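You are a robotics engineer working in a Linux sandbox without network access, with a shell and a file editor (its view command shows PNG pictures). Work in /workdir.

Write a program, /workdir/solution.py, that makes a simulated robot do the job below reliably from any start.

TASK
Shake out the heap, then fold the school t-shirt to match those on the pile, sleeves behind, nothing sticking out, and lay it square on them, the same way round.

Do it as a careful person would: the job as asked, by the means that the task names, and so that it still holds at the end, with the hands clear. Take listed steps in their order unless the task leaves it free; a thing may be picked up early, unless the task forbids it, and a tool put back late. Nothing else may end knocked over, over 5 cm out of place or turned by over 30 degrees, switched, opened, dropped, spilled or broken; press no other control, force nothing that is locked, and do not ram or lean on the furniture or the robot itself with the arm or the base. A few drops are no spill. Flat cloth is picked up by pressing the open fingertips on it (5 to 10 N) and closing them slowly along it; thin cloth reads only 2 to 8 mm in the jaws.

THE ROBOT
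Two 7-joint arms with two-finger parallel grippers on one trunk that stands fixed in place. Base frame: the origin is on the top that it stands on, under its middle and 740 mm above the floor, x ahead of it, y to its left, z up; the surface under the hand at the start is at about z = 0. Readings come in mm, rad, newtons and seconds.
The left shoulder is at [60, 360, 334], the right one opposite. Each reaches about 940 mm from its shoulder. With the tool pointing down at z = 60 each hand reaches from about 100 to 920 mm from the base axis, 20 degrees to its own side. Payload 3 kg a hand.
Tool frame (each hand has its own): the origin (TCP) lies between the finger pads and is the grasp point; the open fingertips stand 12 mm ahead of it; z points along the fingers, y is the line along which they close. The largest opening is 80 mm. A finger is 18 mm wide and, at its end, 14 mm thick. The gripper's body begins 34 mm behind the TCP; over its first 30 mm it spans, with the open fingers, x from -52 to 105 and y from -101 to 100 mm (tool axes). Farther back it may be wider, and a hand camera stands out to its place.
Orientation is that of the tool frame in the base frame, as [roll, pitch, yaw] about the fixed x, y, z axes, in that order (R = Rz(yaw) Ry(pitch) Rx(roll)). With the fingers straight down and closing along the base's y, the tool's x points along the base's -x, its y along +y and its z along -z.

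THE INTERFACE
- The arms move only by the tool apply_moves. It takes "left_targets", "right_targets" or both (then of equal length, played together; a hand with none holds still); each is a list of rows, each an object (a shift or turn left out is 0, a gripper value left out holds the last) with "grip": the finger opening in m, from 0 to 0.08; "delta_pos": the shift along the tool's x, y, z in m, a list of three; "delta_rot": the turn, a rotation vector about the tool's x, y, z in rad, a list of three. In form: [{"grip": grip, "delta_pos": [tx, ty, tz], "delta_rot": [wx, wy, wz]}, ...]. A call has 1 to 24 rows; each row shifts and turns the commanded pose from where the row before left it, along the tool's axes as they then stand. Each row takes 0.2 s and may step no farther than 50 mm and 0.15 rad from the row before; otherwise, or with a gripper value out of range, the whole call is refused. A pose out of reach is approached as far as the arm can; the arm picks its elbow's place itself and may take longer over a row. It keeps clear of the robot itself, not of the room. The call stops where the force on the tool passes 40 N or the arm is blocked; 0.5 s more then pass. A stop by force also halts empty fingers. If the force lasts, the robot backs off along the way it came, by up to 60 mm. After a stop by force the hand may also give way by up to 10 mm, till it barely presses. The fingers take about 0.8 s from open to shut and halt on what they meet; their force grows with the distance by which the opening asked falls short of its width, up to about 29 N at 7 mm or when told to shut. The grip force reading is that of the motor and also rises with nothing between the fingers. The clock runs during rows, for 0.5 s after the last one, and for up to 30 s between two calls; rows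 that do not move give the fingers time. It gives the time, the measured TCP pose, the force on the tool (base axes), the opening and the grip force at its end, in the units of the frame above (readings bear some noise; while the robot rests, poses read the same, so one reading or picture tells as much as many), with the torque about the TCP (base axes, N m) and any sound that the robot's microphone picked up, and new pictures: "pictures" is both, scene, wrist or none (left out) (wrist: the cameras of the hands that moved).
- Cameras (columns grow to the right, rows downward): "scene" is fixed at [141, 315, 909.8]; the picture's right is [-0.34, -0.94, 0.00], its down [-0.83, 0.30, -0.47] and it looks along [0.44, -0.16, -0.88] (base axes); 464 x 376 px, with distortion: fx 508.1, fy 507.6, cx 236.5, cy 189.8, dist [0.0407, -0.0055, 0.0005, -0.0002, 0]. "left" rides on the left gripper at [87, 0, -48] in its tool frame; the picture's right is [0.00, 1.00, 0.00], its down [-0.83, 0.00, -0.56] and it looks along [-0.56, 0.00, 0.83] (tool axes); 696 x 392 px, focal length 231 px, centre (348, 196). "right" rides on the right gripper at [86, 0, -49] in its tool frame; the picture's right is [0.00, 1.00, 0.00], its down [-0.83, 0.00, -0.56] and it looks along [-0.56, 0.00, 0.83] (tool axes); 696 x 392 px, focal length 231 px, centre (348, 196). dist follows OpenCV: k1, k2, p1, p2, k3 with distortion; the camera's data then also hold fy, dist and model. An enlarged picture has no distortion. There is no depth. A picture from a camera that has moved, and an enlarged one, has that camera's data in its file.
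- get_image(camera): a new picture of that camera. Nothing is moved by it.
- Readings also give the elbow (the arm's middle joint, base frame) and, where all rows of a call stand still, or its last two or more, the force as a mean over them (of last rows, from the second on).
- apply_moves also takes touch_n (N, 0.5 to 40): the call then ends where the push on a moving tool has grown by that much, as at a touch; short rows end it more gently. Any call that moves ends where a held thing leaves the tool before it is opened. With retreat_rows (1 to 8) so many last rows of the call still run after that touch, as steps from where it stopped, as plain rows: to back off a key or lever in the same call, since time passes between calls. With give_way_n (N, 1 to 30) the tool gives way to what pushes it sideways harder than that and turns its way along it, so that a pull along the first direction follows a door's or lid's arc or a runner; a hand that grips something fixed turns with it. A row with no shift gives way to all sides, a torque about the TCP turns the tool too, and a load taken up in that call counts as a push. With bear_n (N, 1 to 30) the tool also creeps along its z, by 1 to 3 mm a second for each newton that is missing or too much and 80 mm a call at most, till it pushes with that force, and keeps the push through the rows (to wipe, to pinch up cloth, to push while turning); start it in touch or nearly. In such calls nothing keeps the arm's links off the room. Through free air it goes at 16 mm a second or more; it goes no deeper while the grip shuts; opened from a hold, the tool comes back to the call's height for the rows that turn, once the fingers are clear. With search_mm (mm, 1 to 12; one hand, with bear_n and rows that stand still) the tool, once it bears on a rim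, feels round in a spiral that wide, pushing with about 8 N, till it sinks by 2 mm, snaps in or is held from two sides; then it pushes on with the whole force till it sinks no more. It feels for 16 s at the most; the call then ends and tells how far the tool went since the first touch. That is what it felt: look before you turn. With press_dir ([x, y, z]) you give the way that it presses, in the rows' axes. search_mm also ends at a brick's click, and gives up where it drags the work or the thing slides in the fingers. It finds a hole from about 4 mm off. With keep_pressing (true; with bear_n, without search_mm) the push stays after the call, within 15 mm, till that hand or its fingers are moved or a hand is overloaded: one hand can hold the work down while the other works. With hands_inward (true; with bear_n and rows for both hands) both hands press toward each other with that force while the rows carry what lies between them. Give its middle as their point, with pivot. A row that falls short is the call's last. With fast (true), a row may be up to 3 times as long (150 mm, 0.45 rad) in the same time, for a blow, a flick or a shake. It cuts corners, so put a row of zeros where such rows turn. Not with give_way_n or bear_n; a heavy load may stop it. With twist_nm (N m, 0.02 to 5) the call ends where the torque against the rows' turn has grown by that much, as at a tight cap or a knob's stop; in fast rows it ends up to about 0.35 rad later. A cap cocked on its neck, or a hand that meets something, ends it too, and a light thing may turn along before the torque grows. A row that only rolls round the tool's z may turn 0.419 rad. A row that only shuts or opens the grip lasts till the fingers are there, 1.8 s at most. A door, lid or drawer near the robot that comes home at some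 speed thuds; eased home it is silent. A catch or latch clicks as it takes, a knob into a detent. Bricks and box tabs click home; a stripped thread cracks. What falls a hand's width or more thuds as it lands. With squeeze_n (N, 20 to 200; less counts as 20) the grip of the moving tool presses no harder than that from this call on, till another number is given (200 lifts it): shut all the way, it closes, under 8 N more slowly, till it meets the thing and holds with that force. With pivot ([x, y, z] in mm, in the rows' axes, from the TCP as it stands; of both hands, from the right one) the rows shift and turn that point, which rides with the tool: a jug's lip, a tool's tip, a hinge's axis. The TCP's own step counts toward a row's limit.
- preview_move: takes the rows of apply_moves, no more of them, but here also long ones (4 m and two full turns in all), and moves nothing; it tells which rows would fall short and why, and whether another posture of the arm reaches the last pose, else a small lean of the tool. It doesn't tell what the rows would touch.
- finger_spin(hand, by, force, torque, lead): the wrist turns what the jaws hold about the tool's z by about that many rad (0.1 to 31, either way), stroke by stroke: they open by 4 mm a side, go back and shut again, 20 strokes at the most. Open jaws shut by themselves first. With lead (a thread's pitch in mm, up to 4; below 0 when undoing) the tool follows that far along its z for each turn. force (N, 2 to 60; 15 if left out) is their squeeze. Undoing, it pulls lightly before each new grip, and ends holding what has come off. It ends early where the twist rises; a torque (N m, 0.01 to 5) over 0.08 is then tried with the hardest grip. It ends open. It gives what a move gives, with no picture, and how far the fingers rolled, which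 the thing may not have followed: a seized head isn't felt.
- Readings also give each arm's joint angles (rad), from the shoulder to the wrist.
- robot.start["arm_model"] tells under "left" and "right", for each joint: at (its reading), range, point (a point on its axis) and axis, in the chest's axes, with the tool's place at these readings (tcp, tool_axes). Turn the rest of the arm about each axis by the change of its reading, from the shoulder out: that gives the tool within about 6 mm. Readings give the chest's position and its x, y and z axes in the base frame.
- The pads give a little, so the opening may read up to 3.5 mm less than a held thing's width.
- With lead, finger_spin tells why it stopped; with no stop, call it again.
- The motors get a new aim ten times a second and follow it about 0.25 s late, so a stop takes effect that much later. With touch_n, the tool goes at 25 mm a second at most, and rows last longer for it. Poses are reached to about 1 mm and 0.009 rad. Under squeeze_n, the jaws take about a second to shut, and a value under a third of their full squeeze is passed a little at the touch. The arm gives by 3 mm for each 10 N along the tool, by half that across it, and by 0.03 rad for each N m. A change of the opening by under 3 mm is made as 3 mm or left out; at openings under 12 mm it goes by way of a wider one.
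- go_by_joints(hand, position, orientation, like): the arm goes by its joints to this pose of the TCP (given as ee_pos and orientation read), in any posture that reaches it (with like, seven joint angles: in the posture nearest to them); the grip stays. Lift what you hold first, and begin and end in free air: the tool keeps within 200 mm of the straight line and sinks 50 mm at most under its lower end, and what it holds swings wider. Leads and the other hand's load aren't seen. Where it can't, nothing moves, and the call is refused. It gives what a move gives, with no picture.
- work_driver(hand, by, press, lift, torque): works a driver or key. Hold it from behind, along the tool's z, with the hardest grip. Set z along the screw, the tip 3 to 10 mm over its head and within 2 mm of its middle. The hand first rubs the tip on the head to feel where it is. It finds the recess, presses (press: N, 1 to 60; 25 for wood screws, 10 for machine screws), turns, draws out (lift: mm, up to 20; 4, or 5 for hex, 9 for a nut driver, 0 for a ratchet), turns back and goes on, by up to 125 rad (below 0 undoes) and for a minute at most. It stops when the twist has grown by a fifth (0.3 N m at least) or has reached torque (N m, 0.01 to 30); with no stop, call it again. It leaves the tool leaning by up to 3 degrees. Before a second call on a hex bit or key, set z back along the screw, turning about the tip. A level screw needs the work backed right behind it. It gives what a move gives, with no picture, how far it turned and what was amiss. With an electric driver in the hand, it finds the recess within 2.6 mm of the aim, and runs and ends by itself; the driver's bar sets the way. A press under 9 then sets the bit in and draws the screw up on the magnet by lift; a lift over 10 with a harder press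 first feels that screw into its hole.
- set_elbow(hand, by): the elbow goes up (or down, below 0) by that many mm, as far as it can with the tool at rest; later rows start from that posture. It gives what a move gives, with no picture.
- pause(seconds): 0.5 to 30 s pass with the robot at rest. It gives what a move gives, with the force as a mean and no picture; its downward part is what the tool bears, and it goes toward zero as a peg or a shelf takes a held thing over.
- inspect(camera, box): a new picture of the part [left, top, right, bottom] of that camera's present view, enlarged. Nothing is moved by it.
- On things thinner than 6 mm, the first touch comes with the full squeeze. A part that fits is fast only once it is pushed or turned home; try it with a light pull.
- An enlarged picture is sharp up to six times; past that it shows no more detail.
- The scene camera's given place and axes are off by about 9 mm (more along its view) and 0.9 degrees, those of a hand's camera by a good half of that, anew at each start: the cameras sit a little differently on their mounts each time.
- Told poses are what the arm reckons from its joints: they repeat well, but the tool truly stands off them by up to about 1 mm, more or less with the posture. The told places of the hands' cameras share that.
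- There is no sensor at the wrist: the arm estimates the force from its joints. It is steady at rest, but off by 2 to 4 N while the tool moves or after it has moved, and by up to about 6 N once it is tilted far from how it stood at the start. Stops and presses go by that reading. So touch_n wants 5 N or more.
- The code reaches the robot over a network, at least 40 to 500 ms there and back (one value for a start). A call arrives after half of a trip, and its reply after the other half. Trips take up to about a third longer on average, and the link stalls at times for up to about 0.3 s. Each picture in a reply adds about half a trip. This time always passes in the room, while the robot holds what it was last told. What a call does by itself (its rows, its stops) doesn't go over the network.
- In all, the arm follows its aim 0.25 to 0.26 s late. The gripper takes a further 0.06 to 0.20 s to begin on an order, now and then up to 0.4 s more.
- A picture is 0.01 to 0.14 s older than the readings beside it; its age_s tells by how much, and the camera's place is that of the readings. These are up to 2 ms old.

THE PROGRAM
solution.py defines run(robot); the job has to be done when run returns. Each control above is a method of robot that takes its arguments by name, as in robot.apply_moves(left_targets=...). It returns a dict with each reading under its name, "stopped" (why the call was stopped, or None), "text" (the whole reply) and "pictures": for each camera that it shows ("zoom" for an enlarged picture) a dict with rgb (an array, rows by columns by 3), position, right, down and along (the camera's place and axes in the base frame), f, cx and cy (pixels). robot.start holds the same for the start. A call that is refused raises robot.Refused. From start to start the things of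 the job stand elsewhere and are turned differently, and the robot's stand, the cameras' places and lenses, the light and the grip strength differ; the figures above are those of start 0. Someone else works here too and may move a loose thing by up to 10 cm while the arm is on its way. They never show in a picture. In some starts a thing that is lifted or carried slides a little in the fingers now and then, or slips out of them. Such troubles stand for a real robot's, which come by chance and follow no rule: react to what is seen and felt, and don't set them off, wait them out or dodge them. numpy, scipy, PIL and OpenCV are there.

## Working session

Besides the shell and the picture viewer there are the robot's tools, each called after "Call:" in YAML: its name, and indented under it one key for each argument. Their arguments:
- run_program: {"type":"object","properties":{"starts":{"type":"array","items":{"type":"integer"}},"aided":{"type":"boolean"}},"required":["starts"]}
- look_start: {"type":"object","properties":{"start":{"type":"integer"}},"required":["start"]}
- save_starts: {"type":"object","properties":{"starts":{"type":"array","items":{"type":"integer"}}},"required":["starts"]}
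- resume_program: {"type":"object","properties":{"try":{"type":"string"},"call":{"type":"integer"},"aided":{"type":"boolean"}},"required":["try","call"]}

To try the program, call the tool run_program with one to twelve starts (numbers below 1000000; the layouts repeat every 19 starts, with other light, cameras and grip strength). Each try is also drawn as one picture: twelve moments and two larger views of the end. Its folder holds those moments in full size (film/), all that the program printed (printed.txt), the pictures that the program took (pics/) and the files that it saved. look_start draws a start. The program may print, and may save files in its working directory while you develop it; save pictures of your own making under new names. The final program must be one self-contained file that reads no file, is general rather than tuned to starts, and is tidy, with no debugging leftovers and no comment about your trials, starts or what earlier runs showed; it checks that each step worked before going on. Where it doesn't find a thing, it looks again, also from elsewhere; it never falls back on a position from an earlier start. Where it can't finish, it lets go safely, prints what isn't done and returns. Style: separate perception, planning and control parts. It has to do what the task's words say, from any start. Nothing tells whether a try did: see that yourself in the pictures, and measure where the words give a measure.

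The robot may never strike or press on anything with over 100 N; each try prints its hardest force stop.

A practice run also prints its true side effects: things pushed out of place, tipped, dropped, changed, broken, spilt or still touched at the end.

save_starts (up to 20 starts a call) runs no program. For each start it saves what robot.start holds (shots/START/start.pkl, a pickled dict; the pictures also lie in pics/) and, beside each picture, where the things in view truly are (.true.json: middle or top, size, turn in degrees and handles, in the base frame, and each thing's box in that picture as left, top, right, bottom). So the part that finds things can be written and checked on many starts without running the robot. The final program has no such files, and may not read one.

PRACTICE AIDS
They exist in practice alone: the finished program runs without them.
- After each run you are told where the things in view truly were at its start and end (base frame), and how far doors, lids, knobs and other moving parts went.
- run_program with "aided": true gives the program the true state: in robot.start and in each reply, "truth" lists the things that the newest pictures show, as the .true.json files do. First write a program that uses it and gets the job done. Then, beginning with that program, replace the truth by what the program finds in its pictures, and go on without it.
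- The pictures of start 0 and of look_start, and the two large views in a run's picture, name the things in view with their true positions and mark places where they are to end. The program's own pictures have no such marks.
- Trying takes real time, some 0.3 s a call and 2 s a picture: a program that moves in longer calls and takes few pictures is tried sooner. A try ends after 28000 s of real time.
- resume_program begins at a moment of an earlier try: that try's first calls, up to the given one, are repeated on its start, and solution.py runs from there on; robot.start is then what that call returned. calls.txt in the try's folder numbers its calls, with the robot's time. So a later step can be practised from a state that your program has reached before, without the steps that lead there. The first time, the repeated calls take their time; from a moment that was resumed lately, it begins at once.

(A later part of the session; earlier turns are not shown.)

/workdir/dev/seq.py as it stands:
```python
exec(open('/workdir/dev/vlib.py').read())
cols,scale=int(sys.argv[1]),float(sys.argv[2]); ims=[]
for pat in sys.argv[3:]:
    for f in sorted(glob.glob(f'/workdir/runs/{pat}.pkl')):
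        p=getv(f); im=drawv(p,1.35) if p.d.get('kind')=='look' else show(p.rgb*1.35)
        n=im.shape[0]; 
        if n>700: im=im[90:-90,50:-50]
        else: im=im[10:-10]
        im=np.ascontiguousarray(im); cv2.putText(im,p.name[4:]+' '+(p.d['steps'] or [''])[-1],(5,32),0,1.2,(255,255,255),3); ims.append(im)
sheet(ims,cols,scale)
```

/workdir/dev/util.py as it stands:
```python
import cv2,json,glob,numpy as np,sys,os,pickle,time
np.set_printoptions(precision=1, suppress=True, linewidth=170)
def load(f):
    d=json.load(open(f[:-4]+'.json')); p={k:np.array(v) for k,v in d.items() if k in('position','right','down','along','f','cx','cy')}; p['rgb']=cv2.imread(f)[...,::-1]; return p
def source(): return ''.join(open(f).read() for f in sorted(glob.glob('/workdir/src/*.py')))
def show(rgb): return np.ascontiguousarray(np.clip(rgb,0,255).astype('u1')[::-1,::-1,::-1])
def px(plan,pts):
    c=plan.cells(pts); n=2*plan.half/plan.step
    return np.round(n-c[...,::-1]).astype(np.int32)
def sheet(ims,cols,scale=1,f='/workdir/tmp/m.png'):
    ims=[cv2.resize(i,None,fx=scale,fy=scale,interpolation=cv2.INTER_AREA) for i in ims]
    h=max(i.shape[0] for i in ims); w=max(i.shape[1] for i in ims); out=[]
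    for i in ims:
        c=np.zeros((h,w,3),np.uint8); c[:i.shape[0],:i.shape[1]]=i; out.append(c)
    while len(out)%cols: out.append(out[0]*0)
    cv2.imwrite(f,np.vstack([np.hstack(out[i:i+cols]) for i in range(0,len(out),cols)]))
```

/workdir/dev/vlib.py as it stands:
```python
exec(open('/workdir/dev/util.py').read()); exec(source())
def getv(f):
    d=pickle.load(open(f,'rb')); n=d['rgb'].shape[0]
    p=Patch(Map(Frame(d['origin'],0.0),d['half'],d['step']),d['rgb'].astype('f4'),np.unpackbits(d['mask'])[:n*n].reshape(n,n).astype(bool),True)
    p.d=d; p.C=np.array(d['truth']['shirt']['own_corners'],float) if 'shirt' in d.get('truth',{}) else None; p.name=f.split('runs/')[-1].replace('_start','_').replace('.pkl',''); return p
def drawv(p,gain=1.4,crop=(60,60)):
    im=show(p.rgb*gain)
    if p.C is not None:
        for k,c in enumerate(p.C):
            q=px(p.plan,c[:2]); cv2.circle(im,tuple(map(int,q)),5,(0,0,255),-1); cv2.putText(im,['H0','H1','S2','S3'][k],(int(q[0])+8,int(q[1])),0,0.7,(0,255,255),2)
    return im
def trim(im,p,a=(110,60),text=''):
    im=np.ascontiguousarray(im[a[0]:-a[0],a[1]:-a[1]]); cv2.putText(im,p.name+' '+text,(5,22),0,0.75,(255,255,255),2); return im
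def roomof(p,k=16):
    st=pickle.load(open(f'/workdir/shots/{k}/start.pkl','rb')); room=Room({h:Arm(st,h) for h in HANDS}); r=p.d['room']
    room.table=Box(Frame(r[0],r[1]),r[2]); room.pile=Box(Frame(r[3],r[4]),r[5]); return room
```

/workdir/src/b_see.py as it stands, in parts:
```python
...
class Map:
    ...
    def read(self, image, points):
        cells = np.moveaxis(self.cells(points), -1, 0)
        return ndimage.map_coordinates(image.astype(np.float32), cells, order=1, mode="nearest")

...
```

Call:
run_program:
  starts: [0,2,3,4,5,6,7,8,9,10,12,13]
  aided: true

```text
start 0: the program ran to its end; ended at 551 s after 213 calls; force stops 0; side effects: none; picture: runs/039_start0/film.png
truly, at the start (base frame, mm): blue school t-shirt middle [548.0, 330.0, 32.0], its own corners (two of the hem, then the upper outer ends) [[473.0, 358.0, 1.0], [543.0, 336.0, 1.0], [553.0, 220.0, 1.0], [528.0, 423.0, 1.0]], the middle of its top edge [615.0, 276.0, 5.0], 21% lying open; dial middle [800.0, -140.0, 208.0], turned to 0.0 degrees (shut 0.0, open 355.0); kitchen timer middle [800.0, -140.0, 177.0], turned 0.0 degrees; empty can middle [970.0, -100.0, 219.0], turned 0.0 degrees
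truly, at the end (base frame, mm): blue school t-shirt middle [407.0, -7.0, 14.0], its own corners (two of the hem, then the upper outer ends) [[372.0, -281.0, 8.0], [398.0, -114.0, 4.0], [459.0, 190.0, 7.0], [457.0, -8.0, 1.0]], the middle of its top edge [358.0, 165.0, 31.0], 38% lying open; folded school t-shirt middle [316.0, -461.0, 39.0], turned -98.0 degrees; laundry board middle [314.0, -458.0, 4.0], turned -100.0 degrees
truly, parts that move: dial turns from 0 (shut) to 355 (open) degrees: 0 at the start, 0 to 0 on the way, 0 at the end; gadget drawer slides from 0 (shut) to 390 (open) mm: 0 at the start, 0 to 0 on the way, 0 at the end
Not done: the shirt is not folded and on the pile

start 2: the program ran to its end; ended at 555 s after 240 calls; force stops 0; side effects: none; picture: runs/039_start2/film.png
truly, at the start (base frame, mm): blue school t-shirt middle [411.0, 501.0, 32.0], its own corners (two of the hem, then the upper outer ends) [[340.0, 465.0, 1.0], [403.0, 501.0, 1.0], [496.0, 430.0, 1.0], [330.0, 549.0, 1.0]], the middle of its top edge [497.0, 514.0, 5.0], 20% lying open; dial middle [750.0, 10.0, 208.0], turned to 0.0 degrees (shut 0.0, open 355.0); kitchen timer middle [750.0, 10.0, 177.0], turned 0.0 degrees; empty can middle [920.0, 50.0, 219.0], turned 0.0 degrees; kitchen scale middle [780.0, -250.0, 169.0], turned 0.0 degrees; kitchen scale tare button middle [835.0, -336.0, 179.0], slid to -0.0 (shut 0.0, open 2.0); gadget drawer middle [910.0, -95.0, -4.0], slid to 0.0 (shut 0.0, open 390.0)
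truly, at the end (base frame, mm): blue school t-shirt middle [455.0, 129.0, 14.0], its own corners (two of the hem, then the upper outer ends) [[458.0, -148.0, 6.0], [394.0, 31.0, 6.0], [521.0, 313.0, 2.0], [477.0, 204.0, 20.0]], the middle of its top edge [398.0, 287.0, 33.0], 37% lying open
truly, parts that move: dial turns from 0 (shut) to 355 (open) degrees: 0 at the start, 0 to 0 on the way, 0 at the end; kitchen scale tare button slides from 0 (shut) to 2 (open) mm: -0 at the start, -0 to -0 on the way, -0 at the end; gadget drawer slides from 0 (shut) to 390 (open) mm: 0 at the start, 0 to 0 on the way, 0 at the end; tub drawer slides from 0 (shut) to 390 (open) mm: 0 at the start, 0 to 0 on the way, 0 at the end
Not done: the shirt is not folded and on the pile

start 3: the program ran to its end; ended at 532 s after 230 calls; force stops 0; side effects: none; picture: runs/039_start3/film.png
truly, at the start (base frame, mm): blue school t-shirt middle [470.0, 476.0, 32.0], its own corners (two of the hem, then the upper outer ends) [[391.0, 471.0, 1.0], [463.0, 480.0, 1.0], [521.0, 379.0, 1.0], [414.0, 552.0, 1.0]], the middle of its top edge [554.0, 455.0, 5.0], 21% lying open; dial middle [750.0, 10.0, 208.0], turned to 0.0 degrees (shut 0.0, open 355.0); kitchen timer middle [750.0, 10.0, 177.0], turned 0.0 degrees; empty can middle [920.0, 50.0, 219.0], turned 0.0 degrees
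truly, at the end (base frame, mm): blue school t-shirt middle [464.0, 29.0, 6.0], its own corners (two of the hem, then the upper outer ends) [[261.0, 166.0, 2.0], [257.0, -132.0, 11.0], [555.0, -197.0, 9.0], [552.0, 186.0, 28.0]], the middle of its top edge [484.0, 45.0, 6.0], 70% lying open
truly, parts that move: dial turns from 0 (shut) to 355 (open) degrees: 0 at the start, 0 to 0 on the way, 0 at the end; gadget drawer slides from 0 (shut) to 390 (open) mm: 0 at the start, 0 to 0 on the way, 0 at the end; tub drawer slides from 0 (shut) to 390 (open) mm: 0 at the start, 0 to 0 on the way, 0 at the end
Looking again: a side did not fold straight
Not done: the shirt is not folded and on the pile

start 4: the program ran to its end; ended at 537 s after 248 calls; force stops 0; side effects: none; picture: runs/039_start4/film.png
truly, at the start (base frame, mm): blue school t-shirt middle [471.0, 475.0, 32.0], its own corners (two of the hem, then the upper outer ends) [[393.0, 460.0, 1.0], [464.0, 478.0, 1.0], [534.0, 385.0, 1.0], [406.0, 544.0, 1.0]], the middle of its top edge [557.0, 465.0, 5.0], 21% lying open; dial middle [750.0, 10.0, 208.0], turned to 0.0 degrees (shut 0.0, open 355.0); kitchen timer middle [750.0, 10.0, 177.0], turned 0.0 degrees; empty can middle [920.0, 50.0, 219.0], turned 0.0 degrees; kitchen scale middle [780.0, -250.0, 169.0], turned 0.0 degrees
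truly, at the end (base frame, mm): blue school t-shirt middle [533.0, 55.0, 8.0], its own corners (two of the hem, then the upper outer ends) [[577.0, -225.0, 14.0], [429.0, -15.0, 2.0], [617.0, 277.0, 5.0], [503.0, 56.0, 1.0]], the middle of its top edge [454.0, 195.0, 8.0], 47% lying open
truly, parts that move: dial turns from 0 (shut) to 355 (open) degrees: 0 at the start, 0 to 0 on the way, 0 at the end; gadget drawer slides from 0 (shut) to 390 (open) mm: 0 at the start, 0 to 0 on the way, 0 at the end; tub drawer slides from 0 (shut) to 390 (open) mm: 0 at the start, 0 to 0 on the way, 0 at the end; kitchen scale tare button slides from 0 (shut) to 2 (open) mm: -0 at the start, -0 to -0 on the way, -0 at the end
Looking again: no cloth between the fingers
Looking again: a side did not fold straight
Looking again: stopped in row 2 (right hand): the arm was blocked (forearm on the other arm); the commanded pose is now the measured one
Looking again: no cloth between the fingers
Not done: the shirt is not folded and on the pile

start 5: the program ran to its end; ended at 537 s after 204 calls; force stops 0; side effects: none; picture: runs/039_start5/film.png
truly, at the start (base frame, mm): blue school t-shirt middle [471.0, 402.0, 32.0], its own corners (two of the hem, then the upper outer ends) [[399.0, 368.0, 1.0], [463.0, 402.0, 1.0], [553.0, 328.0, 1.0], [391.0, 453.0, 1.0]], the middle of its top edge [557.0, 412.0, 5.0], 20% lying open; dial middle [800.0, -90.0, 208.0], turned to 0.0 degrees (shut 0.0, open 355.0); kitchen timer middle [800.0, -90.0, 177.0], turned 0.0 degrees; empty can middle [970.0, -50.0, 219.0], turned 0.0 degrees
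truly, at the end (base frame, mm): blue school t-shirt middle [484.0, -1.0, 6.0], its own corners (two of the hem, then the upper outer ends) [[426.0, 40.0, 2.0], [583.0, 254.0, 9.0], [302.0, 128.0, 1.0], [570.0, -254.0, 21.0]], the middle of its top edge [362.0, -124.0, 2.0], 68% lying open; folded school t-shirt middle [342.0, -382.0, 39.0], turned -94.0 degrees
truly, parts that move: dial turns from 0 (shut) to 355 (open) degrees: 0 at the start, 0 to 0 on the way, 0 at the end; gadget drawer slides from 0 (shut) to 390 (open) mm: 0 at the start, 0 to 0 on the way, 0 at the end
Looking again: no cloth between the fingers
Looking again: no cloth between the fingers
Not done: the shirt is not folded and on the pile

start 6: the program ran to its end; ended at 537 s after 243 calls; force stops 0; side effects: none; picture: runs/039_start6/film.png
truly, at the start (base frame, mm): blue school t-shirt middle [551.0, 421.0, 32.0], its own corners (two of the hem, then the upper outer ends) [[474.0, 437.0, 1.0], [546.0, 426.0, 1.0], [574.0, 313.0, 1.0], [518.0, 509.0, 1.0]], the middle of its top edge [627.0, 378.0, 5.0], 21% lying open; dial middle [800.0, -90.0, 208.0], turned to 0.0 degrees (shut 0.0, open 355.0); kitchen timer middle [800.0, -90.0, 177.0], turned 0.0 degrees
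truly, at the end (base frame, mm): blue school t-shirt middle [449.0, 82.0, 11.0], its own corners (two of the hem, then the upper outer ends) [[387.0, 269.0, 19.0], [420.0, 49.0, 1.0], [443.0, -184.0, 20.0], [498.0, 282.0, 11.0]], the middle of its top edge [383.0, 57.0, 9.0], 38% lying open; folded school t-shirt middle [353.0, -395.0, 39.0], turned -77.0 degrees
truly, parts that move: dial turns from 0 (shut) to 355 (open) degrees: 0 at the start, 0 to 0 on the way, 0 at the end; gadget drawer slides from 0 (shut) to 390 (open) mm: 0 at the start, 0 to 0 on the way, 0 at the end; kitchen scale tare button slides from 0 (shut) to 2 (open) mm: -0 at the start, -0 to -0 on the way, -0 at the end
Looking again: a side did not fold straight
Not done: the shirt is not folded and on the pile

start 7: the program ran to its end; ended at 528 s after 237 calls; force stops 2, the hardest at 40 N; side effects: none; picture: runs/039_start7/film.png
truly, at the start (base frame, mm): blue school t-shirt middle [474.0, 452.0, 32.0], its own corners (two of the hem, then the upper outer ends) [[396.0, 439.0, 1.0], [467.0, 455.0, 1.0], [533.0, 358.0, 1.0], [412.0, 523.0, 1.0]], the middle of its top edge [560.0, 437.0, 5.0], 20% lying open; dial middle [750.0, -40.0, 208.0], turned to 0.0 degrees (shut 0.0, open 355.0); kitchen timer middle [750.0, -40.0, 177.0], turned 0.0 degrees; empty can middle [920.0, 0.0, 219.0], turned 0.0 degrees
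truly, at the end (base frame, mm): blue school t-shirt middle [513.0, 10.0, 12.0], its own corners (two of the hem, then the upper outer ends) [[550.0, 254.0, 18.0], [437.0, 121.0, 2.0], [467.0, -46.0, 15.0], [357.0, -5.0, 9.0]], the middle of its top edge [553.0, -174.0, 2.0], 40% lying open
truly, parts that move: dial turns from 0 (shut) to 355 (open) degrees: 0 at the start, 0 to 0 on the way, 0 at the end; kitchen scale tare button slides from 0 (shut) to 2 (open) mm: -0 at the start, -0 to -0 on the way, -0 at the end; gadget drawer slides from 0 (shut) to 390 (open) mm: 0 at the start, 0 to 0 on the way, 0 at the end; tub drawer slides from 0 (shut) to 390 (open) mm: 0 at the start, 0 to 0 on the way, 0 at the end
Looking again: no cloth between the fingers
Not done: the shirt is not folded and on the pile

start 8: the program ran to its end; ended at 526 s after 227 calls; force stops 2, the hardest at 40 N; side effects: none; picture: runs/039_start8/film.png
truly, at the start (base frame, mm): blue school t-shirt middle [502.0, 271.0, 32.0], its own corners (two of the hem, then the upper outer ends) [[423.0, 277.0, 1.0], [496.0, 275.0, 1.0], [538.0, 166.0, 1.0], [459.0, 354.0, 1.0]], the middle of its top edge [582.0, 237.0, 5.0], 21% lying open; dial middle [750.0, -190.0, 208.0], turned to 0.0 degrees (shut 0.0, open 355.0); kitchen timer middle [750.0, -190.0, 177.0], turned 0.0 degrees; empty can middle [920.0, -150.0, 219.0], turned 0.0 degrees
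truly, at the end (base frame, mm): blue school t-shirt middle [507.0, -10.0, 12.0], its own corners (two of the hem, then the upper outer ends) [[522.0, 179.0, 4.0], [355.0, 158.0, 2.0], [541.0, 87.0, 30.0], [446.0, -148.0, 4.0]], the middle of its top edge [532.0, -161.0, 27.0], 48% lying open; folded school t-shirt middle [306.0, -486.0, 39.0], turned -64.0 degrees; folded school t-shirt middle [303.0, -486.0, 18.0], turned -67.0 degrees; laundry board middle [302.0, -485.0, 4.0], turned -65.0 degrees
truly, parts that move: dial turns from 0 (shut) to 355 (open) degrees: 0 at the start, 0 to 0 on the way, 0 at the end; gadget drawer slides from 0 (shut) to 390 (open) mm: 0 at the start, 0 to 0 on the way, 0 at the end; tub drawer slides from 0 (shut) to 390 (open) mm: 0 at the start, 0 to 0 on the way, 0 at the end
Looking again: stopped in row 1 (left hand): the force on the tool passed its limit at 40 N (the readings are from after the stop); the commanded pose is now the measured one
Looking again: no cloth between the fingers
Not done: the shirt is not folded and on the pile

start 9: the program ran to its end; ended at 562 s after 231 calls; force stops 1, the hardest at 40 N; side effects: none; picture: runs/039_start9/film.png
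truly, at the start (base frame, mm): blue school t-shirt middle [543.0, 378.0, 32.0], its own corners (two of the hem, then the upper outer ends) [[465.0, 365.0, 1.0], [536.0, 381.0, 1.0], [603.0, 286.0, 1.0], [480.0, 449.0, 1.0]], the middle of its top edge [629.0, 365.0, 5.0], 21% lying open; dial middle [800.0, -90.0, 208.0], turned to 0.0 degrees (shut 0.0, open 355.0); kitchen timer middle [800.0, -90.0, 177.0], turned 0.0 degrees; empty can middle [970.0, -50.0, 219.0], turned 0.0 degrees
truly, at the end (base frame, mm): blue school t-shirt middle [517.0, 2.0, 13.0], its own corners (two of the hem, then the upper outer ends) [[324.0, 144.0, 8.0], [572.0, 197.0, 16.0], [525.0, -92.0, 1.0], [598.0, 92.0, 8.0]], the middle of its top edge [547.0, -143.0, 30.0], 43% lying open; folded school t-shirt middle [337.0, -365.0, 39.0], turned -91.0 degrees
truly, parts that move: dial turns from 0 (shut) to 355 (open) degrees: 0 at the start, 0 to 0 on the way, 0 at the end; gadget drawer slides from 0 (shut) to 390 (open) mm: 0 at the start, 0 to 0 on the way, 0 at the end
Looking again: no cloth between the fingers
Not done: the shirt is not folded and on the pile

start 10: the program ran to its end; ended at 545 s after 206 calls; force stops 0; side effects: none; picture: runs/039_start10/film.png
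truly, at the start (base frame, mm): blue school t-shirt middle [490.0, 439.0, 32.0], its own corners (two of the hem, then the upper outer ends) [[414.0, 462.0, 1.0], [485.0, 444.0, 1.0], [502.0, 329.0, 1.0], [465.0, 530.0, 1.0]], the middle of its top edge [561.0, 388.0, 5.0], 21% lying open; dial middle [800.0, -40.0, 208.0], turned to 0.0 degrees (shut 0.0, open 355.0); kitchen timer middle [800.0, -40.0, 177.0], turned 0.0 degrees
truly, at the end (base frame, mm): blue school t-shirt middle [505.0, -9.0, 7.0], its own corners (two of the hem, then the upper outer ends) [[593.0, 245.0, 24.0], [393.0, 66.0, 7.0], [537.0, -231.0, 1.0], [319.0, 71.0, 5.0]], the middle of its top edge [446.0, -161.0, 2.0], 55% lying open
truly, parts that move: dial turns from 0 (shut) to 355 (open) degrees: 0 at the start, 0 to 0 on the way, 0 at the end; gadget drawer slides from 0 (shut) to 390 (open) mm: 0 at the start, 0 to 0 on the way, 0 at the end
Looking again: no cloth between the fingers
Not done: the shirt is not folded and on the pile

start 12: the program ran to its end; ended at 540 s after 235 calls; force stops 0; side effects: none; picture: runs/039_start12/film.png
truly, at the start (base frame, mm): blue school t-shirt middle [495.0, 309.0, 32.0], its own corners (two of the hem, then the upper outer ends) [[416.0, 304.0, 1.0], [488.0, 313.0, 1.0], [545.0, 211.0, 1.0], [439.0, 386.0, 1.0]], the middle of its top edge [579.0, 288.0, 5.0], 20% lying open; dial middle [750.0, -190.0, 208.0], turned to 0.0 degrees (shut 0.0, open 355.0)
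truly, at the end (base frame, mm): blue school t-shirt middle [350.0, 23.0, 5.0], its own corners (two of the hem, then the upper outer ends) [[568.0, 171.0, 14.0], [560.0, -117.0, 5.0], [257.0, -138.0, 1.0], [268.0, 196.0, 1.0]], the middle of its top edge [149.0, 21.0, 2.0], 92% lying open; folded school t-shirt middle [302.0, -493.0, 39.0], turned -99.0 degrees; folded school t-shirt middle [301.0, -494.0, 18.0], turned -102.0 degrees; laundry board middle [300.0, -489.0, 4.0], turned -101.0 degrees
truly, parts that move: dial turns from 0 (shut) to 355 (open) degrees: 0 at the start, 0 to 0 on the way, 0 at the end; gadget drawer slides from 0 (shut) to 390 (open) mm: 0 at the start, 0 to 0 on the way, 0 at the end; tub drawer slides from 0 (shut) to 390 (open) mm: 0 at the start, 0 to 0 on the way, 0 at the end
Looking again: a side did not fold straight
Not done: the shirt is not folded and on the pile

start 13: the program ran to its end; ended at 548 s after 247 calls; force stops 0; side effects: none; picture: runs/039_start13/film.png
truly, at the start (base frame, mm): blue school t-shirt middle [479.0, 456.0, 32.0], its own corners (two of the hem, then the upper outer ends) [[400.0, 466.0, 1.0], [473.0, 461.0, 1.0], [510.0, 351.0, 1.0], [438.0, 542.0, 1.0]], the middle of its top edge [557.0, 419.0, 5.0], 20% lying open; dial middle [750.0, -40.0, 208.0], turned to 0.0 degrees (shut 0.0, open 355.0); kitchen timer middle [750.0, -40.0, 177.0], turned 0.0 degrees; empty can middle [920.0, 0.0, 219.0], turned 0.0 degrees; kitchen scale middle [780.0, -300.0, 169.0], turned 0.0 degrees
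truly, at the end (base frame, mm): blue school t-shirt middle [504.0, -26.0, 8.0], its own corners (two of the hem, then the upper outer ends) [[566.0, 235.0, 10.0], [370.0, 91.0, 5.0], [601.0, -78.0, 7.0], [350.0, -13.0, 3.0]], the middle of its top edge [512.0, -214.0, 2.0], 54% lying open
truly, parts that move: dial turns from 0 (shut) to 355 (open) degrees: 0 at the start, 0 to 0 on the way, 0 at the end; gadget drawer slides from 0 (shut) to 390 (open) mm: 0 at the start, 0 to 0 on the way, 0 at the end; tub drawer slides from 0 (shut) to 390 (open) mm: 0 at the start, 0 to 0 on the way, 0 at the end; kitchen scale tare button slides from 0 (shut) to 2 (open) mm: -0 at the start, -0 to -0 on the way, -0 at the end
Not done: the shirt is not folded and on the pile
```

```bash
cd /workdir; python3 dev/seq.py 14 0.21 '039_start0/v0[2-9]' '039_start0/v1[0-5]' >/dev/null; cat > dev/rows.py <<'E'
exec(open('/workdir/dev/vlib.py').read())
run,scale,n=sys.argv[1],float(sys.argv[2]),int(sys.argv[3]); ims=[]
for k in sys.argv[4:]:
    k,_,first=k.partition(':'); row=[]
    for f in sorted(glob.glob(f'/workdir/runs/{run}_start{k}/v*.pkl')):
        p=getv(f)
        if int(p.name[-2:])<int(first or 2) or (p.d.get('kind')!='look' and p.d['steps'][-1:]!=['stack']): continue
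        im=drawv(p,1.35) if p.d.get('kind')=='look' else show(p.rgb*1.35)
        im=im[100:-100,70:-70] if im.shape[0]>700 else im[20:-20]
        im=np.ascontiguousarray(im); cv2.putText(im,p.name[4:]+' '+(p.d['steps'] or [''])[-1][:5],(5,48),0,1.7,(0,0,0),8); cv2.putText(im,p.name[4:]+' '+(p.d['steps'] or [''])[-1][:5],(5,48),0,1.7,(255,255,255),3); row.append(im)
    row+=[row[0]*0]*(-len(row)%n); ims+=row
sheet(ims,n,scale)
E
python3 dev/rows.py 039 0.34 9 0 2 3 4; cp tmp/m.png tmp/m1.png; python3 dev/rows.py 039 0.34 9 5 6 7 8; cp tmp/m.png tmp/m2.png;  python3 dev/rows.py 039 0.34 9 9 10 12 13; cp tmp/m.png tmp/m3.png
```

```text
(no output)
```

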